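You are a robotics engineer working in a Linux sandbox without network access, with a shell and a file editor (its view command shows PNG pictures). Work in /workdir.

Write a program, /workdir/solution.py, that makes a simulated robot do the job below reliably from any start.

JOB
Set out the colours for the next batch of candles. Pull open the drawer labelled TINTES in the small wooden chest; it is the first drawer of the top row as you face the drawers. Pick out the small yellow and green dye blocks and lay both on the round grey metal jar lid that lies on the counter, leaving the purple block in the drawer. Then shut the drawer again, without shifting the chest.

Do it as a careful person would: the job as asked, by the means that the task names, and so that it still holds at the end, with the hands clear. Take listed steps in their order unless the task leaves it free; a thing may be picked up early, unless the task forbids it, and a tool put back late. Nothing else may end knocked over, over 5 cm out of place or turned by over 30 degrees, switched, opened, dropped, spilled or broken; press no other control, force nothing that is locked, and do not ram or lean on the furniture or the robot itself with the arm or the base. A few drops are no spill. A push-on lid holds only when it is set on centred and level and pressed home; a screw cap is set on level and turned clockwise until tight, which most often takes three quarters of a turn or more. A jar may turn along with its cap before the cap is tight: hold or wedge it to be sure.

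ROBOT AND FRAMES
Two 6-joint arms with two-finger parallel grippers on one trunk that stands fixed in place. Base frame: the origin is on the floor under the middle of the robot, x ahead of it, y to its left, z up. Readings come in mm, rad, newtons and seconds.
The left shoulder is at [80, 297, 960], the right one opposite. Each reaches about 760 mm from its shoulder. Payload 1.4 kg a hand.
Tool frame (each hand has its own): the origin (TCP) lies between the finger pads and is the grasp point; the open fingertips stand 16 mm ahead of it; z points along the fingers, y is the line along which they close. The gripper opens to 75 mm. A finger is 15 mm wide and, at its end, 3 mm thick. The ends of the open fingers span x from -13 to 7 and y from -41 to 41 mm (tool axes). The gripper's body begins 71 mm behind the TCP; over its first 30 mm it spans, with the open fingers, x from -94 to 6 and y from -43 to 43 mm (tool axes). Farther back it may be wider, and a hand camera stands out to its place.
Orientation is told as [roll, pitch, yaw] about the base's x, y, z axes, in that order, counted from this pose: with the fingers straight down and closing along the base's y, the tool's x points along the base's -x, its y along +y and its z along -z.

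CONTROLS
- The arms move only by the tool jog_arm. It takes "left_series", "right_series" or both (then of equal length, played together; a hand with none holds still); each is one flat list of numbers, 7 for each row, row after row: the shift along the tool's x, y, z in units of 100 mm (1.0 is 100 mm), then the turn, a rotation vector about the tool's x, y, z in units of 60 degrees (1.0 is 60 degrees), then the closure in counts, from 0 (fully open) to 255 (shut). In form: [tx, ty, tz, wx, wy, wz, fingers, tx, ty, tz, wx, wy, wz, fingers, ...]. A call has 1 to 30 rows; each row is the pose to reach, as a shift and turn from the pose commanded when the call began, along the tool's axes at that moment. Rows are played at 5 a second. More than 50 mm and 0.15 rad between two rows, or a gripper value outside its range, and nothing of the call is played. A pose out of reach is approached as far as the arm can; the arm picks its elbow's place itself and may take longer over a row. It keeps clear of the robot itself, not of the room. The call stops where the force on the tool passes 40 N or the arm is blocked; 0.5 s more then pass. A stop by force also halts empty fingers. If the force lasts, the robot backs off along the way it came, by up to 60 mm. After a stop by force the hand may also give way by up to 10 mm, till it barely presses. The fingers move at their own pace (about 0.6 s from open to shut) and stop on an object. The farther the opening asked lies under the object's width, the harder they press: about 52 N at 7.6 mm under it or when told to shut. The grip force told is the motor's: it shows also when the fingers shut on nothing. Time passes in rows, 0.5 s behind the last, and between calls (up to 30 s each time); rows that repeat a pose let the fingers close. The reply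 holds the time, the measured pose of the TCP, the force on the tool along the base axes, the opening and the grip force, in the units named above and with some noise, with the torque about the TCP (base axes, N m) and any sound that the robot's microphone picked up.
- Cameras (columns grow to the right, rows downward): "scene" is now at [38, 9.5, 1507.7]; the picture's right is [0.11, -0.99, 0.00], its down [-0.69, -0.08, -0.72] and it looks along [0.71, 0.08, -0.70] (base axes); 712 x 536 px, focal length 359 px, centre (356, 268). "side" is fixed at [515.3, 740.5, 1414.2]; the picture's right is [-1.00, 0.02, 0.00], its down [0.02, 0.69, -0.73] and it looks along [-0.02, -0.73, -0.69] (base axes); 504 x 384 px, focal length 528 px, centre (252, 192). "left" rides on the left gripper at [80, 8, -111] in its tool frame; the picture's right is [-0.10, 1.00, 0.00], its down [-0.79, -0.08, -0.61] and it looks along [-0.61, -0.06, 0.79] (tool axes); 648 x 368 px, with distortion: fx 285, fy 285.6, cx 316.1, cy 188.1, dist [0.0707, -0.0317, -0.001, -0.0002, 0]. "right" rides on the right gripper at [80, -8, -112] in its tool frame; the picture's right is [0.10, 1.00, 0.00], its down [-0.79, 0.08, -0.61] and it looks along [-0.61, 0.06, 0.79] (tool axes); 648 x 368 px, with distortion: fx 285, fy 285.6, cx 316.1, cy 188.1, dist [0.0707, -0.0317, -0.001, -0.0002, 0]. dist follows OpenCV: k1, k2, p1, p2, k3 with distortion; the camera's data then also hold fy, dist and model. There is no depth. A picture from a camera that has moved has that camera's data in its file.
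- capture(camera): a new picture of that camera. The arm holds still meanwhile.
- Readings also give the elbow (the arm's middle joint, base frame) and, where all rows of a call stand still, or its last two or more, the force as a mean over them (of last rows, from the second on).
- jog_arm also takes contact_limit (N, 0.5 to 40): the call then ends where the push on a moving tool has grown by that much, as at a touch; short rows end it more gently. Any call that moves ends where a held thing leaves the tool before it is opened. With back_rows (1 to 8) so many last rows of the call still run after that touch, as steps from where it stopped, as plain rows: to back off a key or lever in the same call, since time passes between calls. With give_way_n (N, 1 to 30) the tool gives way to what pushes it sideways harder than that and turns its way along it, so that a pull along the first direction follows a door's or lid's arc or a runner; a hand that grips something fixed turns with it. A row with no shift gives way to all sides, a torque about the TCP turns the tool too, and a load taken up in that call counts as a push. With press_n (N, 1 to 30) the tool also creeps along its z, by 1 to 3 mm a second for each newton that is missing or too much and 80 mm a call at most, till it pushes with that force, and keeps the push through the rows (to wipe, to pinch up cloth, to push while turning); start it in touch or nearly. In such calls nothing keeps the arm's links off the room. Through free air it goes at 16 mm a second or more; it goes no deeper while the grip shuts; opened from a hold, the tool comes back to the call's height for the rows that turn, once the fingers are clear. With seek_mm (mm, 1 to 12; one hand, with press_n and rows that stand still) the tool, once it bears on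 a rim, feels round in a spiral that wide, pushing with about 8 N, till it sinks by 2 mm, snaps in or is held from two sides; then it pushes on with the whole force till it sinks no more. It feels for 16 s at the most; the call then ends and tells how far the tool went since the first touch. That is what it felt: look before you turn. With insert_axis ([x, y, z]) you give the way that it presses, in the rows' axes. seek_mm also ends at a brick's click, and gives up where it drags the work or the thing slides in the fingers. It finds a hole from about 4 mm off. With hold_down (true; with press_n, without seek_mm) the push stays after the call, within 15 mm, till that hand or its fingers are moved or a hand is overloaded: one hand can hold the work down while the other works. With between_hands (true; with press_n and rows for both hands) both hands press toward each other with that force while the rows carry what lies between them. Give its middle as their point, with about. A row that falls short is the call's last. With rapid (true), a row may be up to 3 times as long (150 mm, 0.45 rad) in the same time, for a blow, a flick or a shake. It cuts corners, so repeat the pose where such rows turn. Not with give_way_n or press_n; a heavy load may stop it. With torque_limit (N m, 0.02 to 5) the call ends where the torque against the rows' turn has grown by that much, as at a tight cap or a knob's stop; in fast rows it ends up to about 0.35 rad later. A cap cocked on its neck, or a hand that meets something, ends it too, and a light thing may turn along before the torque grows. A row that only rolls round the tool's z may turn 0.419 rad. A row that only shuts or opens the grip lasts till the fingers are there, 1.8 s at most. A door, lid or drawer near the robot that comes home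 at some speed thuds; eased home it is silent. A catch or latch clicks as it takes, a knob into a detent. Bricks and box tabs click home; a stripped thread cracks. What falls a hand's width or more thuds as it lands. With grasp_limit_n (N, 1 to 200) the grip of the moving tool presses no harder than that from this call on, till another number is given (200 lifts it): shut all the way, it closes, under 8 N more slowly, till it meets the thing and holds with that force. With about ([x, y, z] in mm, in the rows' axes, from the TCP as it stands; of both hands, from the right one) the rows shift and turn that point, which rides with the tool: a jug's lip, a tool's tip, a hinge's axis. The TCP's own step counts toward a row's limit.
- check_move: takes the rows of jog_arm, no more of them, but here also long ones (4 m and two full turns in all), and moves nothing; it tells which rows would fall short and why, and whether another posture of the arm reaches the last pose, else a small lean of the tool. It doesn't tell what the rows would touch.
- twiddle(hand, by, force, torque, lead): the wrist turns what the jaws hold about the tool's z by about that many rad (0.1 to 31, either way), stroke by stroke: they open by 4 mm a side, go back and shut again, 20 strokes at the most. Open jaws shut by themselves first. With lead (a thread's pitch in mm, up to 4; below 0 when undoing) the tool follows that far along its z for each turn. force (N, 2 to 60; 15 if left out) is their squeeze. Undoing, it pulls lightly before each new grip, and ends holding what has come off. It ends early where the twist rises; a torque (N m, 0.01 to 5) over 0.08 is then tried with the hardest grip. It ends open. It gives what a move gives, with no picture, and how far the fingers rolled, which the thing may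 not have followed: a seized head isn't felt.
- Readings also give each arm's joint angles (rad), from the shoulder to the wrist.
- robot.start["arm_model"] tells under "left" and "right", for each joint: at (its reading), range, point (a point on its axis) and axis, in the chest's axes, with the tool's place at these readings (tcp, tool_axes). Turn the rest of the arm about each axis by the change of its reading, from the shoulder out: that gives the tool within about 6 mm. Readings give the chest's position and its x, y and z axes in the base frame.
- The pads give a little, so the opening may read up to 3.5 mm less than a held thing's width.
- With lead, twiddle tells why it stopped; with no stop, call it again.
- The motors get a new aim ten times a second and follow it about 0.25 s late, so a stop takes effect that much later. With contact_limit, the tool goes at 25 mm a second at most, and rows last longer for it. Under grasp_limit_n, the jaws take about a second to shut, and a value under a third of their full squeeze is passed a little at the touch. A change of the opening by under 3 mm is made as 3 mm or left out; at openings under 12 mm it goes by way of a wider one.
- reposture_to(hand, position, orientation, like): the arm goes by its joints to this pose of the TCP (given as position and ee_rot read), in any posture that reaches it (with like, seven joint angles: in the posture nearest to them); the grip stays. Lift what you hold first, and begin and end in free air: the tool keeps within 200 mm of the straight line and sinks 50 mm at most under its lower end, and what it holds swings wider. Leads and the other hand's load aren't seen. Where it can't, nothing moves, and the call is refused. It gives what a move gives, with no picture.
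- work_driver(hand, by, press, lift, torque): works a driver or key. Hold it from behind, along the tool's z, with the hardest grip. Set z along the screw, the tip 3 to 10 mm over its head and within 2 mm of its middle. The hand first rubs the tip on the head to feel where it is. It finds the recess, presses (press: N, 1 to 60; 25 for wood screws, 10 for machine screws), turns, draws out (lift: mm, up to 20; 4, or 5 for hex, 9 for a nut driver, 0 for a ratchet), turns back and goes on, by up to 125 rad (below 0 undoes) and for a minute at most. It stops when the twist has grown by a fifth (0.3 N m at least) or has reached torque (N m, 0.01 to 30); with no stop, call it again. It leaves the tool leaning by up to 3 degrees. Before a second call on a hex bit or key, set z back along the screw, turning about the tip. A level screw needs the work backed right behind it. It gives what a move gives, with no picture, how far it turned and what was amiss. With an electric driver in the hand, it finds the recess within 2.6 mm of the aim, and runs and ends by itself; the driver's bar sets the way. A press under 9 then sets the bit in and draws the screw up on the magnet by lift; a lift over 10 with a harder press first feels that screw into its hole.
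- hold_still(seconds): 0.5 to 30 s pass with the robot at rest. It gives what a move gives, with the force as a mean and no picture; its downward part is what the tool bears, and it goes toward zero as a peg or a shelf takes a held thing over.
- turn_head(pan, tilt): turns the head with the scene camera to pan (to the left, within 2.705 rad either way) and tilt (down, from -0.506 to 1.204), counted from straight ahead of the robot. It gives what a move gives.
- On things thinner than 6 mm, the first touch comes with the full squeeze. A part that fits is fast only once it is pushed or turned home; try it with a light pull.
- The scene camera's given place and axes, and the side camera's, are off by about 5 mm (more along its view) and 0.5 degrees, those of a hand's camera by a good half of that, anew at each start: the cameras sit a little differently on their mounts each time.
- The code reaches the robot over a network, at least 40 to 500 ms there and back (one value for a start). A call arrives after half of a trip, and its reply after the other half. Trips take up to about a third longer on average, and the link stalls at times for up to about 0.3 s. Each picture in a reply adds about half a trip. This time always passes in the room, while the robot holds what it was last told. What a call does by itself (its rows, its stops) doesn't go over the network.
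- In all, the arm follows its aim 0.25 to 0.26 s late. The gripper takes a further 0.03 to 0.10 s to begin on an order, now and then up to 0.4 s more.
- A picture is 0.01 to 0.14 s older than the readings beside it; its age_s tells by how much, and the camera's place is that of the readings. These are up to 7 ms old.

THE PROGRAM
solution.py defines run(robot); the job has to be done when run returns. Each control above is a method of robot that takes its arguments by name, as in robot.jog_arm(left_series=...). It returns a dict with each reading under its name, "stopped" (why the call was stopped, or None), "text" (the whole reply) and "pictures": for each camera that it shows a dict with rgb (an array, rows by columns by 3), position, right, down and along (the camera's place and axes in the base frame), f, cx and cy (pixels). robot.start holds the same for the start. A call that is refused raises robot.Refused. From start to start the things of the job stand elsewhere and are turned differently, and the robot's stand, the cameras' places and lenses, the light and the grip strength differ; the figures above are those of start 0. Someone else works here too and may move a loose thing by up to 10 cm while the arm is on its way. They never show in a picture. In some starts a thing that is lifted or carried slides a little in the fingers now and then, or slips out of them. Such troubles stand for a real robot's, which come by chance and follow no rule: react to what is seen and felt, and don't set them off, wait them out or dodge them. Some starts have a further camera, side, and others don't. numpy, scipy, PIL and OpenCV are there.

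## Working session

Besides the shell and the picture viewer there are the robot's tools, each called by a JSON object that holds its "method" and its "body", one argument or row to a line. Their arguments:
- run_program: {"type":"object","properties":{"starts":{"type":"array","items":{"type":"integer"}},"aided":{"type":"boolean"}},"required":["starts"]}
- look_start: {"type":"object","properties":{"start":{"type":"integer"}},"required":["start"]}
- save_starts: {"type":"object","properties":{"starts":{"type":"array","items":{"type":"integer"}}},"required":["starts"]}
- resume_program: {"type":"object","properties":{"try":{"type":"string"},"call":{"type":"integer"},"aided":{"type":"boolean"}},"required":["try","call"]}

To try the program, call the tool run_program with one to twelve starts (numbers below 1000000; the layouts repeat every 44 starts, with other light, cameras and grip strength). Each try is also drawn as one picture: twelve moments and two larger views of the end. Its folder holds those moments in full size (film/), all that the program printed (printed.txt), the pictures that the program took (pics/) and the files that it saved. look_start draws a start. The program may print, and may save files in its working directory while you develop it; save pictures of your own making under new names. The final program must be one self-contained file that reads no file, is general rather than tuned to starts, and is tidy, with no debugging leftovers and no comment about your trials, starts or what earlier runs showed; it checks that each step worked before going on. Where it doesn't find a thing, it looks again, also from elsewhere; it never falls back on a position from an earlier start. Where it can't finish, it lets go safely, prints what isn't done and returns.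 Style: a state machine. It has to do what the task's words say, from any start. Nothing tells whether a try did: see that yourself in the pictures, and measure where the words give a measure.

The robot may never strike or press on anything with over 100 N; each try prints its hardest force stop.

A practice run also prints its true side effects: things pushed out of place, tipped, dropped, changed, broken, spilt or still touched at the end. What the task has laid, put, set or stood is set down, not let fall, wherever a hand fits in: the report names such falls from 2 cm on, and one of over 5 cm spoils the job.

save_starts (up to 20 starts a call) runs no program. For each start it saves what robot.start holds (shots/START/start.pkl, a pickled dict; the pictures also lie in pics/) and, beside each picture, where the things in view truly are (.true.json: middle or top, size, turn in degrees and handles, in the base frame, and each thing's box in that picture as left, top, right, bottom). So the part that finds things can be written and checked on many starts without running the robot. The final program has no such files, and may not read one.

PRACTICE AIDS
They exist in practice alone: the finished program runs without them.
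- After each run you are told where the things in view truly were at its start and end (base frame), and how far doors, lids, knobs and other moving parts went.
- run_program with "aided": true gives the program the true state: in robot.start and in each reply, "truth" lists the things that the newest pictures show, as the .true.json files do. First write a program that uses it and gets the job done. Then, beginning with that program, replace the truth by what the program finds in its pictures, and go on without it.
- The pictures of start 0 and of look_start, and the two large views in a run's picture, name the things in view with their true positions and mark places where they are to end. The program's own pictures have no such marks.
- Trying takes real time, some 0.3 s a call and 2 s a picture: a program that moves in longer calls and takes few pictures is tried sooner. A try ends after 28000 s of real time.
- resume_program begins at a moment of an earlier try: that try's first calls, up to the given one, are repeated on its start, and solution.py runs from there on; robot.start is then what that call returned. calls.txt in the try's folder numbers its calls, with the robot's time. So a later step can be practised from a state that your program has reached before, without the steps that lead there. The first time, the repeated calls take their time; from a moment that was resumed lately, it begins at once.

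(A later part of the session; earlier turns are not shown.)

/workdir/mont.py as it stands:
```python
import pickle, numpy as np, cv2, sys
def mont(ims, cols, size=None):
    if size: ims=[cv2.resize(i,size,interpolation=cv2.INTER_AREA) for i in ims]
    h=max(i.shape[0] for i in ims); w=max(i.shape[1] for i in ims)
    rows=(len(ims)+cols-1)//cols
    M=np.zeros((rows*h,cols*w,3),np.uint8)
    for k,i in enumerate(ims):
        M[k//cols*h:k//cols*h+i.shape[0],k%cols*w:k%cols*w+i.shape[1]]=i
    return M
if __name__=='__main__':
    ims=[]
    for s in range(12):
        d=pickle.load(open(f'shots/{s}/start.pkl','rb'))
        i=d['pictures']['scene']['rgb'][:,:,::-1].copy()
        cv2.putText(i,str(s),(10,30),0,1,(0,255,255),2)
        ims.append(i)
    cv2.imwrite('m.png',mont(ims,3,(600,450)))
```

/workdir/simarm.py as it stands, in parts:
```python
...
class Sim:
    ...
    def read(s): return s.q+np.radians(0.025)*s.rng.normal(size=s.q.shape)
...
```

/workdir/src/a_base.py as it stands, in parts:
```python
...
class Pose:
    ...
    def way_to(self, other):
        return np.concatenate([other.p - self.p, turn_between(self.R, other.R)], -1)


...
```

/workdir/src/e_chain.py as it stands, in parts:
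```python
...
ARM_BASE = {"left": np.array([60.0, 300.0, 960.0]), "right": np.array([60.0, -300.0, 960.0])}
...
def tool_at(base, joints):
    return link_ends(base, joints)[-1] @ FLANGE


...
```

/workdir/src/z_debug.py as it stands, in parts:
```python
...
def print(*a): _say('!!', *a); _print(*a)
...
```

{"method": "run_program", "body": {
  "starts": [17,28]
}}

```text
start 17: the program ran to its end; ended at 142 s after 80 calls; force stops 0; side effects: none; picture: runs/015_start17/film.png
truly, at the start (base frame, mm): dye drawer middle [731.0, -73.0, 830.0], slid to 0.0 (shut 0.0, open 100.0); metal jar lid middle [620.0, 90.0, 726.0], turned -69.0 degrees; wick drawer middle [731.0, -180.0, 830.0], slid to 0.0 (shut 0.0, open 100.0); tag drawer middle [731.0, -288.0, 830.0], slid to 0.0 (shut 0.0, open 100.0); cork drawer middle [731.0, -180.0, 753.0], slid to 0.0 (shut 0.0, open 100.0); small drawer chest middle [752.0, -180.0, 801.0], turned -90.0 degrees; sundries drawer middle [731.0, -288.0, 753.0], slid to 0.0 (shut 0.0, open 100.0); clip drawer middle [731.0, -73.0, 753.0], slid to 0.0 (shut 0.0, open 100.0)
truly, at the end (base frame, mm): dye drawer middle [731.0, -73.0, 830.0], slid to 0.0 (shut 0.0, open 100.0); metal jar lid middle [620.0, 90.0, 726.0], turned -69.0 degrees; black hot plate dial middle [641.0, 525.0, 786.0], turned to 0.0 degrees (shut 0.0, open 180.0)
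truly, parts that move: dye drawer slides from 0 (shut) to 100 (open) mm: 0 at the start, 0 to 0 on the way, 0 at the end; wick drawer slides from 0 (shut) to 100 (open) mm: 0 at the start, 0 to 0 on the way, 0 at the end; tag drawer slides from 0 (shut) to 100 (open) mm: 0 at the start, 0 to 0 on the way, 0 at the end; cork drawer slides from 0 (shut) to 100 (open) mm: 0 at the start, 0 to 0 on the way, 0 at the end; sundries drawer slides from 0 (shut) to 100 (open) mm: 0 at the start, 0 to 0 on the way, 0 at the end; clip drawer slides from 0 (shut) to 100 (open) mm: 0 at the start, 0 to 0 on the way, 0 at the end; black hot plate dial turns from 0 (shut) to 180 (open) degrees: 0 at the start, 0 to 0 on the way, 0 at the end
1.0 [298.0, 379.7, 999.4] [-0.003, 0.009, -0.002] None
0.8999999999999915 [289.1, -438.7, 998.5] [0.004, 0.003, 0.004] None

start 28: the program ran to its end; ended at 145 s after 80 calls; force stops 0; side effects: none; picture: runs/015_start28/film.png
truly, at the start (base frame, mm): dye drawer middle [599.0, -58.0, 830.0], slid to 0.0 (shut 0.0, open 100.0); metal jar lid middle [490.0, 151.0, 726.0], turned 2.0 degrees; wick drawer middle [599.0, -165.0, 830.0], slid to 0.0 (shut 0.0, open 100.0); tag drawer middle [599.0, -272.0, 830.0], slid to 0.0 (shut 0.0, open 100.0); small drawer chest middle [620.0, -165.0, 801.0], turned -90.0 degrees; cork drawer middle [599.0, -165.0, 753.0], slid to 0.0 (shut 0.0, open 100.0); clip drawer middle [599.0, -58.0, 753.0], slid to 0.0 (shut 0.0, open 100.0); sundries drawer middle [599.0, -272.0, 753.0], slid to 0.0 (shut 0.0, open 100.0)
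truly, at the end (base frame, mm): dye drawer middle [599.0, -58.0, 830.0], slid to 0.0 (shut 0.0, open 100.0); metal jar lid middle [490.0, 151.0, 726.0], turned 2.0 degrees; tag drawer middle [599.0, -272.0, 830.0], slid to 0.0 (shut 0.0, open 100.0); black hot plate dial middle [591.0, 575.0, 786.0], turned to 0.0 degrees (shut 0.0, open 180.0); flat brush middle [654.0, 379.0, 757.0], turned -170.0 degrees; sundries drawer middle [599.0, -272.0, 753.0], slid to 0.0 (shut 0.0, open 100.0); wick drawer middle [599.0, -165.0, 830.0], slid to 0.0 (shut 0.0, open 100.0)
truly, parts that move: dye drawer slides from 0 (shut) to 100 (open) mm: 0 at the start, 0 to 0 on the way, 0 at the end; wick drawer slides from 0 (shut) to 100 (open) mm: 0 at the start, 0 to 0 on the way, 0 at the end; tag drawer slides from 0 (shut) to 100 (open) mm: 0 at the start, 0 to 0 on the way, 0 at the end; cork drawer slides from 0 (shut) to 100 (open) mm: 0 at the start, 0 to 0 on the way, 0 at the end; clip drawer slides from 0 (shut) to 100 (open) mm: 0 at the start, 0 to 0 on the way, 0 at the end; sundries drawer slides from 0 (shut) to 100 (open) mm: 0 at the start, 0 to 0 on the way, 0 at the end; black hot plate dial turns from 0 (shut) to 180 (open) degrees: 0 at the start, 0 to 0 on the way, 0 at the end
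1.0 [298.7, 379.3, 999.7] [0.0, 0.005, -0.002] None
1.0 [289.2, -439.0, 999.2] [0.003, 0.002, 0.0] None
```

```bash
cd /workdir; cat > t33.py <<'EOF'
from dev import *
D=np.degrees
for s in (17,28):
  L=pickle.load(open(f'runs/015_start{s}/fr.pkl','rb')); print(open(f'runs/015_start{s}/printed.txt').read())
  for tag in dict.fromkeys(x['tag'] for x in L):
    l=[x for x in L if x['tag']==tag]; B=ARM_BASE[tag.split()[0]]
    q=np.array([x['q'] for x in l]); aim=np.array([x['aim'] for x in l]); e=tool_at(B,aim).way_to(tool_at(B,q))*[1,1,1,1e3,1e3,1e3]
    ld=D(aim-q); print(s,tag,'bias',ld.mean(0),'lag',np.abs(ld[::2].mean(0)-ld[1::2].mean(0))/2,'| cart',e.mean(0))
EOF
python t33.py
```

```text
1.0 [298.0, 379.7, 999.4] [-0.003, 0.009, -0.002] None
0.8999999999999915 [289.1, -438.7, 998.5] [0.004, 0.003, 0.004] None

17 left before bias [-0.02 -0.23  0.1  -0.14  0.1   0.02] lag [0.21 0.67 0.45 0.23 0.41 0.13] | cart [-0.24 -0.01 -1.32  0.71  4.75  0.29]
17 left after bias [ 0.04 -0.13 -0.04 -0.   -0.01  0.05] lag [0.22 0.64 0.44 0.25 0.31 0.14] | cart [-0.3  -0.18 -1.15  1.32  2.46  0.3 ]
17 right before bias [-0.14  0.01 -0.3   0.09  0.11 -0.02] lag [0.26 0.57 0.36 0.21 0.31 0.17] | cart [-1.15  0.21 -1.45 -3.39  2.36  1.51]
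17 right after bias [-0.04 -0.1  -0.05 -0.08  0.07 -0.03] lag [0.22 0.75 0.56 0.34 0.31 0.14] | cart [-0.53 -0.2  -1.07 -3.02  2.99 -0.11]
1.0 [298.7, 379.3, 999.7] [0.0, 0.005, -0.002] None
1.0 [289.2, -439.0, 999.2] [0.003, 0.002, 0.0] None

28 left before bias [-0.05 -0.17  0.08 -0.12  0.01 -0.03] lag [0.26 0.69 0.48 0.28 0.33 0.16] | cart [-0.03  0.5  -0.96  1.94  3.39  0.42]
28 left after bias [-0.02 -0.06 -0.12 -0.02  0.01 -0.  ] lag [0.28 0.73 0.41 0.23 0.33 0.21] | cart [-0.45  0.41 -1.06  1.66  3.23  0.29]
28 right before bias [ 0.01 -0.17  0.02 -0.08 -0.    0.06] lag [0.25 0.63 0.38 0.21 0.34 0.13] | cart [-0.19 -0.28 -1.25 -2.21  3.31  0.87]
28 right after bias [-0.07 -0.07 -0.04 -0.03  0.06 -0.07] lag [0.27 0.58 0.34 0.21 0.34 0.15] | cart [-0.49  0.21 -0.74 -1.9   1.87 -0.09]
```

```bash
cd /workdir; sed -n '/== shut_drawer/,$p' runs/009_start28/events.txt | cut -c1-120 | tail -42
```

```text
      call 501 t 747.7 l 2 rows F [-0.3 -1.5  0.7] gap 40.1  
      call 502 t 748.9 l 2 rows F [-3.6  5.1 -0.1] gap 40.1  
      call 503 t 750.0 l 2 rows F [-0.8  1.4 -1.8] gap 40.1  
      call 504 t 751.2 l 2 rows F [ 2.6 -3.6 -1.6] gap 40.1  
    follow miss [-2.6  2.3 -2.1] calls 5
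   look 505 l [-120.5  108.9  111.7] (-1 -45 0) n 312 0.95 corr [-0.6 -0.7  0.1] 0.1 deg op 92.3 
      call 506 t 753.4 l 4 rows F [-1.4  3.3  1.2] gap 40.1  
      call 507 t 754.6 l 2 rows F [-0.4 -1.2  1.6] gap 40.1  
      call 508 t 755.8 l 2 rows F [-3.2  4.6  0.8] gap 40.1  
      call 509 t 757.0 l 2 rows F [ 3.4 -4.  -0.3] gap 40.1  
      call 510 t 758.2 l 2 rows F [-2.3  2.4 -2.9] gap 40.1  
    follow miss [ 0.4 -0.7  1.4] calls 5
   look 511 l [-117.3  106.6  114.7] (-1 -45 0) n 314 0.96 corr [-0.4 -0.1 -0.4] 0.1 deg op 92.3 
      call 512 t 762.4 l 6 rows F [ 1.6 -1.4 -0.4] gap 17.3  
    grip (0, 15) -> 17.3
      call 513 t 765.1 l 10 rows F [-4.6  4.1  0.7] gap 17.3  
    follow miss [-0.4  1.3  2.8] calls 1
   look 514 l [-68.8 107.7 117.2] (-0 -45 0) n 312 0.99 corr [-0.7 -0.9  0.7] 0.1 deg op 45.1 
      call 515 t 768.1 l 8 rows F [-6.9  4.4  1.5] gap 17.3  
    follow miss [1.  0.3 3.7] calls 1
   look 516 l [-30.7 107.4 117.3] (-0 -45 0) n 214 0.97 corr [-0.4 -0.2 -0.1] 0.0 deg op 6.7 
      call 517 t 771.6 l 10 rows F [-6.   4.8  1.7] gap 17.3  
      call 518 t 772.8 l 2 rows F [ 1.2 -2.3  5.6] gap 17.3  
      call 519 t 773.9 l 2 rows F [ 0.8 -2.6  6.5] gap 17.3  
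      call 520 t 775.1 l 2 rows F [ 0.1 -3.   6.8] gap 17.3  
      call 521 t 776.3 l 2 rows F [-9.6  8.8  2.1] gap 17.3  
    follow miss [0.  0.1 3.2] calls 5
   look 522 l [-23.6 107.3 117. ] (-0 -45 0) n 203 0.98 corr [-0.1 -0.1  0.1] 0.0 deg op -0.4 
      call 523 t 778.7 l 3 rows F [-6.1  4.9  1.2] gap 40.3  
    grip (40.0,) -> 40.3
      call 524 t 781.6 l 10 rows F [ 4.2 -4.2 -0.8] gap 40.3  
    follow miss [-1.3  2.9 -4.2] calls 1
   look 525 l [-47.9 112.6 155. ] (-0 -44 0) n 273 0.99 corr [ 1.7  2.  -1.2] 0.3 deg op -0.2 
== check_job yellow call 525 t 781.6
      call 526 t 786.2 l 16 rows F [ 6.3 -2.4  1.2] gap 40.3  
      call 527 t 790.0 l 15 rows F [3.  0.2 0.2] gap 40.3  
   scene True 518 0.96 [531.  -63.9 828. ] op -0.0
     search_lid [496. 146. 732.] 0.58
     fit_lid [496.1 144.7 732. ] 0.95
     spot green [490.1 158.2 732. ] 0.97
     spot yellow [494.6 129.7 732. ] 0.91
!! Done: the yellow and the green block lie on the lid, and the drawer is shut.
```

```bash
cd /workdir && cat build.sh && wc -l src/* && cat src/a_base.py src/b_chest.py
```

```text
cd /workdir; if [ "$1" = final ]; then cat src/[a-y]_*.py > solution.py; else cat src/[a-z]_*.py > solution.py; fi; python -c "import ast;ast.parse(open('solution.py').read())"
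  128 src/a_base.py
  171 src/b_chest.py
   62 src/c_hand.py
  158 src/d_things.py
   43 src/e_chain.py
  177 src/f_room.py
  199 src/g_arm.py
  226 src/h_plan.py
  350 src/i_job.py
   66 src/z_debug.py
 1580 total
from collections import namedtuple
from copy import copy
from enum import Enum, auto

import cv2
import numpy as np
from scipy.spatial.transform import Rotation

UP = np.array([0.0, 0.0, 1.0])
FINGERS_DOWN = np.diag([-1.0, 1.0, -1.0])


def turn(rotvec):
    rotvec = np.array(rotvec, float)
    return Rotation.from_rotvec(rotvec.reshape(-1, 3)).as_matrix().reshape(rotvec.shape + (3,))


def turn_between(a, b):
    """Rotation vector that takes the axes a to the axes b."""
    return Rotation.from_matrix(b @ a.swapaxes(-1, -2)).as_rotvec()


def hand_axes(yaw, pitch, roll=0.0):
    """Tool axes for a heading, a lean about the closing line (below 0: forward) and a slope of that line."""
    angles = np.stack(np.broadcast_arrays(yaw, roll, pitch), -1)
    axes = Rotation.from_euler("ZXY", angles.reshape(-1, 3), degrees=True).as_matrix()
    return axes.reshape(angles.shape + (3,)) @ FINGERS_DOWN


def unit(v):
    return v / np.maximum(np.linalg.norm(v, axis=-1, keepdims=True), 1e-9)


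def along(rows, marks, places):
    """The rows, which stand at these marks, interpolated at other places."""
    return np.stack([np.interp(places, marks, column) for column in rows.T], -1)


def combinations(*ranges):
    return np.stack(np.meshgrid(*ranges, indexing="ij"), -1).reshape(-1, len(ranges)).T.astype(float)


class Pose:
    """A frame, or an array of frames: the origin p and the axes, the columns of R."""

    def __init__(self, p, R):
        p, R = np.asarray(p, float), np.asarray(R, float)
        shape = np.broadcast_shapes(p.shape[:-1], R.shape[:-2])
        self.p, self.R = np.broadcast_to(p, shape + (3,)), np.broadcast_to(R, shape + (3, 3))

    def __getitem__(self, index):
        return Pose(self.p[index], self.R[index])

    def __matmul__(self, other):
        return Pose(self.p + (self.R @ other.p[..., None])[..., 0], self.R @ other.R)

    def inverse(self):
        return Pose(-self.R.T @ self.p, self.R.T)

    def outward(self, points):
        origin = self.p if self.p.ndim == 1 else self.p[..., None, :]
        return np.asarray(points, float) @ self.R.swapaxes(-1, -2) + origin

    def inward(self, points):
        return (np.asarray(points, float) - self.p) @ self.R

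    def shifted(self, by):
        return Pose(self.p + by, self.R)

    def nudged(self, d):
        return Pose(self.p + d[..., :3], turn(d[..., 3:6]) @ self.R)

    def way_to(self, other):
        return np.concatenate([other.p - self.p, turn_between(self.R, other.R)], -1)


class View:
    """A picture with its lens; pose is the camera's (x right, y down, z along)."""

    def __init__(self, picture):
        self.rgb = np.asarray(picture["rgb"], np.float32)
        u, _, v = np.linalg.svd(np.array([picture["right"], picture["down"], picture["along"]], float).T)
        self.pose = Pose(picture["position"], u @ v)
        self.f = np.array([picture["f"], picture.get("fy", picture["f"])], float)
        self.centre = np.array([picture["cx"], picture["cy"]], float) - 0.5
        self.dist = np.array(picture.get("dist", np.zeros(5)), float)
        self.free = np.ones(self.rgb.shape[:2], np.float32)

    def distort(self, xy):
        k1, k2, p1, p2, k3 = self.dist[:5]
        x, y = xy[..., 0], xy[..., 1]
        r2 = np.minimum(x * x + y * y, 2.5)
        gain = 1 + r2 * (k1 + r2 * (k2 + r2 * k3))
        return np.stack([x * gain + 2 * p1 * x * y + p2 * (r2 + 2 * x * x),
                         y * gain + p1 * (r2 + 2 * y * y) + 2 * p2 * x * y], -1)

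    def project(self, points, pose=None):
        q = (pose or self.pose).inward(points)
        uv = self.distort(q[..., :2] / np.maximum(q[..., 2:], 1.0)) * self.f + self.centre
        return np.where(q[..., 2:] > 15, uv, -1e4)

    def rays(self, uv, pose=None):
        seen = (np.asarray(uv, float) - self.centre) / self.f
        xy = seen
        for _ in range(6):
            xy = xy + seen - self.distort(xy)
        return unit(np.concatenate([xy, np.ones_like(xy[..., :1])], -1)) @ (pose or self.pose).R.T

    def on_level(self, uv, z):
        """Where the rays through these pixels meet the height z."""
        d = self.rays(uv)
        return self.pose.p + d * ((z - self.pose.p[2]) / np.minimum(d[..., 2:], -1e-3))

    def sees(self, uv):
        return sample(self.free, uv) > 0.99


def sample(image, uv):
    """Bilinear values of an image at any array of pixel places; 0 outside it."""
    flat = np.asarray(uv, np.float32).reshape(-1, 2)
    padded = np.zeros((max(1, -(-len(flat) // 1024)) * 1024, 2), np.float32)
    padded[:len(flat)] = flat
    values = cv2.remap(image, padded.reshape(-1, 1024, 2), None, cv2.INTER_LINEAR)
    return values.reshape((-1,) + image.shape[2:])[:len(flat)].reshape(np.shape(uv)[:-1] + image.shape[2:])


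def blur(image, sigma):
    return cv2.GaussianBlur(image, (0, 0), sigma)


# The chest's own frame: origin on the counter under the middle of its front, x into it, y to the left.
COUNTER_Z = 720.0
CHEST_BOX = ([0, -165, 0], [150, 165, 162])
COLUMN, ROW = 107.33, 77.0
DRAWER_Y, DRAWER_FLOOR, DRAWER_RIM, DRAWER_HALF = COLUMN, 90.0, 144.3, 42.5
KNOB = np.array([-18.0, DRAWER_Y, 108.0])
NOTHING, WOOD, LABEL, BRASS = 0, 1, 2, 3


def chest_parts(opening):
    """Boxes (low corner, high corner, material, whether it rides with the dye drawer)."""
    parts = [(*CHEST_BOX, WOOD, False)]
    for column in (-1, 0, 1):
        for row in (0, 1):
            y, z, rides = column * COLUMN, row * ROW, (column, row) == (1, 1)
            parts += [([-4, y - 48.4, z + 9.3], [1, y + 48.4, z + 75.5], WOOD, rides),
                      ([-4.1, y - 30, z + 53], [-4, y + 30, z + 67], LABEL, rides),
                      ([-22, y - 9, z + 22], [-13, y + 9, z + 40], BRASS, rides),
                      ([-13, y - 4.5, z + 26.5], [-4, y + 4.5, z + 35.5], BRASS, rides)]
    y, half, rim = DRAWER_Y, DRAWER_HALF, DRAWER_RIM
    parts += [([1, y + half, 86], [130, y + half + 4, rim], WOOD, True),
              ([1, y - half - 4, 86], [130, y - half, rim], WOOD, True),
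              ([1, y - half, 86], [5, y + half, rim], WOOD, True),
              ([1, y - half, 86], [130, y + half, DRAWER_FLOOR], WOOD, True)]
    low, high, material, rides = (np.array(column, float) for column in zip(*parts))
    out = rides[:, None] * [opening, 0, 0]
    return low - out, high - out, material.astype(int), rides


def cast(origin, rays, low, high):
    """For each ray: the distance to the first box, that box (-1 if none) and the axis of the face met."""
    inverse = 1 / np.where(np.abs(rays) < 1e-9, 1e-9, rays)[:, None, :]
    a, b = (low - origin) * inverse, (high - origin) * inverse
    entry = np.minimum(a, b)
    near, far = entry.max(-1), np.maximum(a, b).min(-1)
    near = np.where((near < far) & (near > 0), near, 1e9)
    box, every = near.argmin(1), np.arange(len(rays))
    distance = near[every, box]
    return distance, np.where(distance < 1e9, box, -1), entry[every, box].argmax(-1)


def box_edges(low, high, spacing):
    """Points along the edges of boxes, with their directions and the boxes that they belong to."""
    points, tangents, owners = [], [], []
    for box, (lo, hi) in enumerate(zip(low, high)):
        for axis in range(3):
            count = int((hi[axis] - lo[axis]) / spacing[box])
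            if count < 2:
                continue
            j, k = (axis + 1) % 3, (axis + 2) % 3
            for a in (lo[j], hi[j])[:1 + int(hi[j] - lo[j] > 1)]:
                for b in (lo[k], hi[k])[:1 + int(hi[k] - lo[k] > 1)]:
                    edge = np.zeros((count, 3))
                    edge[:, axis] = lo[axis] + (np.arange(count) + 0.5) / count * (hi[axis] - lo[axis])
                    edge[:, j], edge[:, k] = a, b
                    points.append(edge)
                    tangents.append(np.tile(np.eye(3)[axis], (count, 1)))
                    owners.append(np.full(count, box))
    return np.concatenate(points), np.concatenate(tangents), np.concatenate(owners)


def woodness(rgb):
    """High on the chest's orange wood, low on the counter, the labels and the robot."""
    return np.clip((rgb[..., 0] - rgb[..., 2]) / (rgb[..., 0] + rgb[..., 2] + 10), 0.05, 0.45)


class Outline:
    """The chest's edges that a camera at `pose` (chest frame) sees, and how they move in the picture
    with seven numbers: the camera's shift and turn, and the drawer's opening."""

    def __init__(self, view, pose, opening, side=2.0):
        low, high, material, rides = chest_parts(opening)
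        spacing = np.select([material == LABEL, material == BRASS], [3.0, 1e3], 6.0)
        points, tangents, owner = box_edges(low, high, spacing)
        reach = np.linalg.norm(points - pose.p, axis=1)
        uv = view.project(points, pose)
        along = view.project(points + tangents, pose) - uv
        normal = unit(along[:, ::-1] * [1, -1])
        keep = (cast(pose.p, unit(points - pose.p), low, high)[0] > reach - 0.6) & (uv[:, 0] > -1e3)
        keep &= np.linalg.norm(along, axis=1) * reach > 0.25 * view.f[0]
        points, owner, uv, normal = points[keep], owner[keep], uv[keep], normal[keep]
        (d0, b0, f0), (d1, b1, f1) = (cast(pose.p, view.rays(uv + s * side * normal, pose), low, high)
                                      for s in (-1, 1))
        m0, m1 = (np.where(b < 0, NOTHING, material[b]) for b in (b0, b1))
        sign = (m1 == WOOD).astype(float) - (m0 == WOOD)
        label = material[owner] == LABEL
        crease = (m0 == WOOD) & (m1 == WOOD) & ((f0 != f1) | (np.abs(d0 - d1) > 25))
        keep = ((sign != 0) | crease) & (m0 != BRASS) & (m1 != BRASS) & (label == ((m0 == LABEL) | (m1 == LABEL)))
        self.points, self.uv, self.normal = points[keep], uv[keep], normal[keep]
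        self.sign, self.label, self.rides = sign[keep], label[keep], rides[owner[keep]]
        steps = np.diag([0.1, 0.1, 0.1, 1e-3, 1e-3, 1e-3, 0.1])
        self.motion = np.stack([(view.project(self.points - self.rides[:, None] * [d[6], 0, 0], pose.nudged(d))
                                 - self.uv) / d.sum() for d in steps], -1)


def wood_flux(view, uv, inward, sigma):
    """How much the wood begins at these pixels, going along `inward`."""
    wood = blur(woodness(blur(view.rgb, 0.6)), sigma)
    slope = np.dstack(np.gradient(wood)[::-1]) * (view.free[..., None] * 2.5 * sigma)
    return (sample(slope.astype(np.float32), uv) * inward).sum(-1)


def search_outline(view, pose, opening, spread):
    """Coarse match of the outline to the picture: a random search that narrows round its best draws."""
    random = np.random.default_rng(0)
    line = Outline(view, pose, opening)
    use = np.flatnonzero(line.sign)
    if len(use) < 20:
        return np.zeros(7)
    use = random.permutation(use)[:260]
    uv, motion, inward = line.uv[use], line.motion[use], (line.normal * line.sign[:, None])[use]
    weight = np.linalg.inv(spread)
    mean, cover = np.zeros(7), spread
    for sigma in (6, 5, 4, 3, 2.5, 2, 1.5):
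        draws = random.multivariate_normal(mean, cover, 1500)
        score = wood_flux(view, uv + (motion @ draws.T).transpose(2, 0, 1), inward, sigma).sum(1)
        score -= 0.15 * ((draws @ weight) * draws).sum(1)
        best = draws[np.argsort(-score)[:50]]
        mean, cover = best.mean(0), 1.5 * np.cov(best.T) + 1e-4 * spread
    return mean


def edge_offsets(view, uv, normal, reach, rise=None):
    """Offset along the normal and strength of the clearest edge near each pixel.
    Where `rise` is not 0, only an edge whose blue rises with that sign counts."""
    steps = np.arange(-reach - 1, reach + 1.01, 0.5)
    along = normal[:, ::-1] * [1, -1]
    places = uv[:, None] + steps[:, None] * normal[:, None]
    profile = np.mean([sample(view.rgb, places + s * along[:, None]) for s in (-1.5, -0.5, 0.5, 1.5)], 0)
    slope = (profile[:, 3:] - profile[:, :-3]) / (profile.mean(1, keepdims=True) + 12)
    strength = np.linalg.norm(slope, axis=-1)
    if rise is not None:
        strength = np.where(rise[:, None] != 0, np.maximum(1.5 * rise[:, None] * slope[..., 2], 0), strength)
    middle = (steps[3:] + steps[:-3]) / 2
    inner = strength[:, 1:-1]
    peaks = inner * (inner >= strength[:, :-2]) * (inner >= strength[:, 2:])
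    i = (peaks * np.exp(-0.5 * (middle[1:-1] / reach) ** 2)).argmax(1) + 1
    every = np.arange(len(uv))
    a, b, c = (strength[every, i + k] for k in (-1, 0, 1))
    offset = middle[i] + 0.5 * np.clip(0.5 * (c - a) / np.maximum(2 * b - a - c, 1e-6), -1, 1)
    return offset, peaks[every, i - 1] * view.sees(places).all(1)


class Match:
    """The chest's outline fitted to a picture: the camera's pose in the chest's frame, the opening,
    what the picture tells about these seven numbers, and the share of the edges that was found."""

    def __init__(self, view, pose, opening, spread, search=True):
        weight = np.linalg.inv(spread)
        total = search_outline(view, pose, opening, spread) if search else np.zeros(7)
        for reach, width in ((4, 2.5), (3, 1.5), (2.5, 1.0), (2, 0.8), (2, 0.7)):
            line = Outline(view, pose.nudged(total), opening + total[6])
            offset, strength = edge_offsets(view, line.uv, line.normal, reach, -line.sign * line.label)
            rows = (line.motion * line.normal[..., None]).sum(1)
            trust = np.clip((strength - 0.08) / 0.25, 0, 1) * np.where(line.sign != 0, 1.0, 0.5)
            step = np.zeros(7)
            for _ in range(6):
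                w = trust / (1 + ((offset - rows @ step) / width) ** 2) ** 2
                told = (rows.T * w) @ rows
                pull = (rows.T * w) @ offset
                step = np.linalg.solve(told + weight, pull - weight @ total)
            total = total + step
        self.pose, self.opening = pose.nudged(total), opening + total[6]
        self.told, self.pull = told, pull - told @ step
        self.line = line
        self.found = (np.abs(offset - rows @ step) < 1.0) & (strength > 0.12)
        expected = (line.sign != 0) & view.sees(line.uv)
        self.count = int((self.found & expected).sum())
        self.share = self.count / max(expected.sum(), 1)
```

```bash
cd /workdir && cat src/c_hand.py src/d_things.py src/e_chain.py
```

```text
# The fingers in the tool's frame: at each z, the x of the back edge and the thickness.
TIP_Z, FINGER_FRONT = 16.0, 6.5
FINGER_PROFILE = np.array([(16, -4.6, 2.7), (8, -10.2, 3.8), (2, -15.6, 4.9), (-4, -21, 6.0), (-12, -28.3, 7.4),
                           (-19, -34.7, 10.3), (-25, -40.2, 12.8), (-30, -45, 14.9), (-35, -50, 17), (-40, -58, 19),
                           (-46, -71.5, 21.5), (-52, -89, 23.5), (-58, -92, 24), (-66, -94, 24)])
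# A finger's outline as its own camera sees it: the line's ends (y from the pad), the way inward, its samples.
FINGER_OUTLINE = [((6.5, 2.9, 13.2), (6.5, 7.2, -11), (0, -1, 0), 12),
                  ((6.5, 7.8, -13), (6.5, 21.2, -45.1), (0, -1, 0), 10),
                  ((-5.5, 0, 13.2), (-19, 0.1, -1.8), (0, 1, 0), 8),
                  ((-20.8, 0.2, -3.8), (-35, 1.2, -19.3), (0, 1, 0), 5),
                  ((-3, 0, 14.2), (4.8, 0, 14.2), (0, 1, 0), 4),
                  ((6.5, 0.9, 14.2), (6.5, 1.8, 14.2), (-1, 0, 0), 4)]


def mask_own_hand(view, mount, gap):
    """Marks the pixels that the hand hides from its own camera; mount is the camera's pose on the tool."""
    hidden = np.zeros(view.free.shape, np.uint8)
    z, back, thick = FINGER_PROFILE.T
    for side in (-1, 1):
        rings = np.stack([np.stack(np.broadcast_arrays(x, side * (gap / 2 + y), z), -1)
                          for x in (FINGER_FRONT, back) for y in (0.0, thick)], 1)
        for pair in zip(rings, rings[1:]):
            corners = view.project(np.concatenate(pair), mount).astype(np.int32)
            cv2.fillConvexPoly(hidden, cv2.convexHull(corners), 1)
    body = [(x, y, z) for x in (FINGER_FRONT + 4, -40) for y in (-48, 48) for z in (-58, -100)]
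    body += [(FINGER_FRONT + 4, side * (gap / 2 + 24), z) for side in (-1, 1) for z in (-58, -80)]
    cv2.fillConvexPoly(hidden, cv2.convexHull(view.project(body, mount).astype(np.int32)), 1)
    view.free = 1.0 - cv2.dilate(hidden, np.ones((7, 7), np.uint8)).astype(np.float32)


class Mount:
    """The hand camera's true place on the tool, told by where the fingers show in its first pictures."""

    def __init__(self, nominal):
        self.nominal = self.pose = nominal
        across, along = np.arange(-7, 7.1, 0.4), np.arange(-13, 13.1, 0.8)
        shifts = np.stack(np.meshgrid(across, across, along, indexing="ij"), -1)
        self.shifts = shifts @ nominal.R.T
        self.score = -0.15 * ((shifts / [1.7, 1.7, 3.6]) ** 2).sum(-1)
        self.pictures = 0

    def learn(self, view, gap):
        if self.pictures >= 6 or gap < 20:
            return
        self.pictures += 1
        rgb = blur(view.rgb, 0.7)
        value = rgb.max(-1) + 0.7 * (rgb[..., 0] - rgb[..., 2]).clip(0)
        contrast = cv2.morphologyEx(value, cv2.MORPH_GRADIENT, np.ones((7, 7)))
        slope = np.dstack(np.gradient(value)[::-1]) * (2.5 / (blur(contrast, 2.0) + 25))[..., None]
        for side in (-1, 1):
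            for start, end, inward, count in FINGER_OUTLINE:
                line = (np.linspace(start, end, count) + [0, gap / 2, 0]) * [1, side, 1]
                first, last, inside = view.project([line[0], line[-1], line[0] + np.multiply(inward, [1, side, 1])],
                                                   self.nominal)
                normal = unit((last - first)[::-1] * [1, -1])
                rise = (slope @ normal * np.sign((first - inside) @ normal)).clip(0).astype(np.float32)
                for point in line:
                    self.score += sample(rise, view.project(point - self.shifts, self.nominal))
        weight = np.exp(self.score - self.score.max())
        self.pose = self.nominal.shifted(np.tensordot(weight, self.shifts, 3) / weight.sum())


LID_RADIUS, LID_HEIGHT = 35.7, 12.0
BLOCK_WIDTH, BLOCK_HEIGHT = 14.0, 8.0
FLAT = np.array([BLOCK_WIDTH, BLOCK_WIDTH, BLOCK_HEIGHT])
ON_EDGE = np.array([BLOCK_WIDTH, BLOCK_HEIGHT, BLOCK_WIDTH])
CORNERS = np.array([(x, y, z) for x in (-0.5, 0.5) for y in (-0.5, 0.5) for z in (-0.5, 0.5)])


def circle(count):
    angles = np.arange(count) * 2 * np.pi / count
    return np.c_[np.cos(angles), np.sin(angles), 0 * angles]


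def level_grid(centre, half, step):
    """Points of a level square grid, as rows along x and columns along y."""
    x, y = np.meshgrid(*(np.arange(-h, h + step / 2, step) for h in np.broadcast_to(half, 2)), indexing="ij")
    return np.dstack([x, y, 0 * x]) + centre


def search_chest(view, opening):
    """The likeliest poses of the chest in a wide picture: wood where it should be, none on the labels or around."""
    rgb = blur(view.rgb, 0.6)
    wood = blur((woodness(rgb).clip(0, 0.35) - 0.05) * (rgb[..., 0] > 1.1 * rgb[..., 1]), 1.2)
    inside = [(x, y, 162) for x in (15, 75, 135) for y in np.linspace(-150, 150, 6)]
    inside += [(-4, y, z) for y in np.linspace(-145, 145, 4) for z in (18, 95)]
    labels = [(-4 - opening * (c == r == 1), c * COLUMN + y, 60 + r * ROW)
              for c in (-1, 0, 1) for r in (0, 1) for y in (-22, 22)]
    outside = [(x, y, z) for x, z in ((-35, 0), (168, 162)) for y in np.linspace(-150, 150, 6)]
    outside += [(x, y, z) for x, z in ((0, 10), (140, 162)) for y in (-185, 185)]
    places = level_grid([560, -100, COUNTER_Z], [320, 500], 8.0).reshape(-1, 3)
    found = []
    for yaw in np.radians(np.arange(-42, 43, 6)):
        axes, score = turn(UP * yaw), 0
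        for points, weight in ((inside, 1.0), (labels, -0.5), (outside, -0.5)):
            score += weight * sample(wood, view.project(places[:, None] + np.array(points) @ axes.T)).mean(1)
        found.append((score.max(), Pose(places[score.argmax()], axes)))
    return [pose for _, pose in sorted(found, key=lambda item: -item[0])[:4]]


def match_from_afar(view, chest, opening, opening_spread):
    """Matches the chest, whose place on the counter is only roughly known, to a picture of the scene camera."""
    pose = chest.inverse() @ view.pose
    slides = np.array([[10, 0, 0, 0, 0, 0, 0], [0, 10, 0, 0, 0, 0, 0], 0.05 * np.r_[np.cross(UP, pose.p), UP, 0]])
    spread = slides.T @ slides + np.diag([5, 5, 6, 0.009, 0.009, 0.009, opening_spread]) ** 2
    return Match(view, pose, opening, spread)


def bare_counter(view, grid, lid, shown):
    """Which points of a level grid show plain counter that runs on unbroken from the lid's surroundings."""
    rgb = np.log(sample(blur(view.rgb, 0.8), view.project(grid)) + 15)
    known, away = shown(grid), np.linalg.norm((grid - lid)[..., :2], axis=-1)
    around = known & (away > 50) & (away < 90)
    off = rgb - np.median(rgb[around], 0)
    light = off.mean(-1)
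    edges = np.hypot(*np.gradient(blur(light, 1.0))) / np.linalg.norm(grid[1, 0] - grid[0, 0])
    plain = known & (np.abs(light) < 0.9) & (np.ptp(off, axis=-1) < 0.2) & (edges < 0.012)
    patches = cv2.connectedComponents(cv2.erode(np.uint8(plain), np.ones((3, 3))), connectivity=4)[1]
    sizes = np.bincount(patches[around], minlength=2)
    return patches == 1 + sizes[1:].argmax()


def search_lid(view, centre, half, shown):
    """The place near `centre` that looks most like the lid's grey round top, and how much (0 to 1)."""
    step, rim = 2.0, int(LID_RADIUS / 2) + 3
    grid = level_grid(centre, np.add(half, rim * step), step)
    rgb = blur(sample(blur(view.rgb, 0.7), view.project(grid)), 0.7)
    known = cv2.erode(shown(grid).astype(np.float32), np.ones((3, 3)))
    slope = np.dstack(np.gradient(np.log(rgb.mean(-1) + 15)))
    slope /= np.linalg.norm(slope, axis=-1, keepdims=True) + 0.025
    rows, columns = grid.shape[0] - 2 * rim, grid.shape[1] - 2 * rim
    score, seen, spokes = np.zeros((rows, columns)), np.zeros((rows, columns)), circle(48)[:, :2]
    for spoke in spokes:
        i, j = np.round(rim + spoke * LID_RADIUS / step).astype(int)
        window = np.s_[i:i + rows, j:j + columns]
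        score += known[window] * (np.abs(slope[window] @ spoke) - np.abs(slope[window] @ (spoke[::-1] * [1, -1])))
        seen += known[window]
    colourful = blur((rgb.max(-1) - rgb.min(-1)) / (rgb.max(-1) + 20), 6)[rim:rim + rows, rim:rim + columns]
    score = score / np.maximum(seen, 0.7 * len(spokes)) - 2 * np.maximum(colourful - 0.25, 0)
    i, j = np.unravel_index(score.argmax(), score.shape)
    return grid[i + rim, j + rim], score[i, j]


def fit_lid(view, top, height_spread, shown):
    """Fits the lid's upper edge to the picture: the middle of its top, and the share of the edge found."""
    start, spokes = np.array(top, float), circle(60)
    weight = np.diag(1 / np.array([10, 10, height_spread]) ** 2)
    for reach in (3, 2.5, 2, 2):
        points = top + spokes * LID_RADIUS
        uv = view.project(points)
        normal = unit((np.roll(uv, 1, 0) - np.roll(uv, -1, 0))[:, ::-1] * [1, -1])
        offset, strength = edge_offsets(view, uv, normal, reach)
        rows = np.stack([((view.project(points + axis) - uv) * normal).sum(1) for axis in np.eye(3)], 1)
        trust, step = np.clip((strength - 0.04) / 0.12, 0, 1) * shown(points), np.zeros(3)
        for _ in range(5):
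            w = trust / (1 + (offset - rows @ step) ** 2) ** 2
            step = np.linalg.solve((rows.T * w) @ rows + weight, (rows.T * w) @ offset - weight @ (top - start))
        top = top + step
    return top, np.mean((trust > 0.2) & (np.abs(offset - rows @ step) < 1.0))


def dye_share(rgb, colour):
    """How much each pixel has this block's colour, from 0 to 1; the chest's wood has none of the three."""
    red, green, blue = np.moveaxis(rgb / (rgb.max(-1, keepdims=True) + 8), -1, 0)
    greener, redder = green - 0.55 * blue - 0.45 * red, red - green
    signs = {"yellow": [greener / 0.12, redder / 0.04 + 1.5, (red - blue) / 0.15 - 1],
             "green": [greener / 0.15, -redder / 0.08 - 0.5],
             "purple": [-greener / 0.12 - 0.3]}
    return np.clip(signs[colour], 0, 1).prod(0)


def search_block(view, colour, floor, allowed, shown):
    """The point of the level grid `floor` on which this block seems to lie, and how clearly (0 to 1)."""
    top = floor + UP * BLOCK_HEIGHT
    step = np.linalg.norm(floor[1, 0] - floor[0, 0])
    known = shown(top).astype(np.float32)
    share = sample(dye_share(blur(view.rgb, 0.8), colour), view.project(top)) * known
    x, y = np.mgrid[-14:15, -14:15] * step
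    core, ring = np.hypot(x, y) < 7, (np.hypot(x, y) > 12) & (np.hypot(x, y) < 18)
    means = [cv2.filter2D(share, -1, np.float32(k / k.sum()), borderType=cv2.BORDER_CONSTANT)
             / np.maximum(cv2.filter2D(known, -1, np.float32(k / k.sum()), borderType=cv2.BORDER_CONSTANT), least)
             for k, least in ((core, 0.5), (ring, 0.25))]
    score = (means[0] - means[1]) * allowed
    best = np.unravel_index(score.argmax(), score.shape)
    return floor[best], score[best]


def fit_block(view, colour, foot, shown):
    """Fits a block that lies near `foot`, flat or on edge: its pose, its size, and how much of its top was seen."""
    step, half = 0.5, 40
    grid = level_grid(foot + UP * BLOCK_HEIGHT, 2 * half * step, step)
    known = cv2.erode(shown(grid[::2, ::2]).astype(np.float32), np.ones((3, 3)))
    known = cv2.resize(known, grid.shape[:2])
    rgb = sample(blur(view.rgb, 0.6), view.project(grid))
    dye = np.abs(rgb @ [-0.45, 1, -0.55]) * np.clip(4 * dye_share(rgb, colour), 0, 1)
    away = np.linalg.norm(grid[..., :2] - foot[:2], axis=-1)
    core, around = dye[(away < 7) & (known > 0.5)], dye[(away > 13) & (known > 0.5)]
    if min(len(core), len(around)) < 20:
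        return None, FLAT, 0.0
    low = np.median(around)
    own = np.float32(np.clip(2 * (dye - low) / max(np.percentile(core, 70) - low, 1.0) - 1, -1, 1) * known)
    slant = (foot - view.pose.p)[:2] / (view.pose.p[2] - foot[2])
    best = (-np.inf,)
    for size, yaws, handicap in ((FLAT, range(0, 90, 3), 0), (ON_EDGE, range(0, 180, 6), 80)):
        for yaw in np.radians(yaws):
            corners = (CORNERS * (size - [1.4, 1.4, 0])) @ turn(UP * yaw).T + UP * (size[2] / 2 - BLOCK_HEIGHT)
            flat = ((corners[:, :2] + corners[:, 2:] * slant) / step + half)[:, ::-1]
            whole, top = np.zeros((2, 2 * half + 1, 2 * half + 1), np.float32)
            for mask, outline in ((whole, flat), (top, flat[1::2])):
                cv2.fillConvexPoly(mask, cv2.convexHull(np.int32(outline * 16)), 1, shift=4)
            on_top = cv2.matchTemplate(own, top, cv2.TM_CCORR)
            score = on_top + 0.7 * cv2.matchTemplate(own.clip(0), whole - top, cv2.TM_CCORR) - handicap
            score[away[half:-half, half:-half] > 11] = -np.inf
            at = np.unravel_index(score.argmax(), score.shape)
            if score[at] > best[0]:
                middle = grid[at[0] + half, at[1] + half] + UP * (size[2] / 2 - BLOCK_HEIGHT)
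                best = (score[at], Pose(middle, turn(UP * yaw)), size, on_top[at] / top.sum())
    return best[1:]


# An arm's joints: heading, shoulder, elbow, wrist pitch, wrist swing and twist, each followed by a link along x.
ARM_BASE = {"left": np.array([60.0, 300.0, 960.0]), "right": np.array([60.0, -300.0, 960.0])}
JOINT_AXES = np.eye(3)[[2, 1, 1, 1, 2, 0]]
LINKS = np.array([20.0, 264.0, 252.3, 74.0, 0.0, 0.0])
JOINT_LOW = np.array([-2.5, -3.1, 0.2, -1.29, -1.53, -2.05])
JOINT_HIGH = np.array([2.5, 0.48, 2.81, 1.77, 1.53, 2.05])
FLANGE = Pose([166.3, 0, -44], [[0, 0, 1], [0, 1, 0], [-1, 0, 0]])


def link_ends(base, joints):
    """The frames at the ends of the six links."""
    frames = [Pose(base, np.eye(3))]
    for k, (axis, length) in enumerate(zip(JOINT_AXES, LINKS)):
        axes = turn(axis * joints[..., k:k + 1])
        frames.append(frames[-1] @ Pose(axes[..., 0] * length, axes))
    return frames[1:]


def tool_at(base, joints):
    return link_ends(base, joints)[-1] @ FLANGE


def joints_for(base, tool):
    """Joint angles for tool poses, elbow up; an elbow below 0 stands for a pose beyond the arm's length."""
    wrist = tool @ FLANGE.inverse()
    x, y, z = np.moveaxis(wrist.p - base, -1, 0)
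    heading = np.arctan2(y, x)
    axes = turn(-heading[..., None] * UP) @ wrist.R
    lean = np.arctan2(-axes[..., 2, 0], axes[..., 0, 0])
    swing = np.arcsin(np.clip(axes[..., 1, 0], -1, 1))
    twist = np.arctan2(-axes[..., 1, 2], axes[..., 1, 1])
    hub, upper, fore, last = LINKS[:4]
    out, down = np.hypot(x, y) - hub - last * np.cos(lean), -z - last * np.sin(lean)
    cosine = (out ** 2 + down ** 2 - upper ** 2 - fore ** 2) / (2 * upper * fore)
    elbow = np.arccos(np.clip(cosine, -1, 1)) - np.sqrt(2 * np.maximum(cosine - 1, 0))
    shoulder = np.arctan2(down, out) - np.arctan2(fore * np.sin(elbow), upper + fore * np.cos(elbow))
    return np.stack([heading, shoulder, elbow, lean - shoulder - elbow, swing, twist], -1)


def joint_margin(joints):
    return np.minimum(joints - JOINT_LOW, JOINT_HIGH - joints).min(-1)
```

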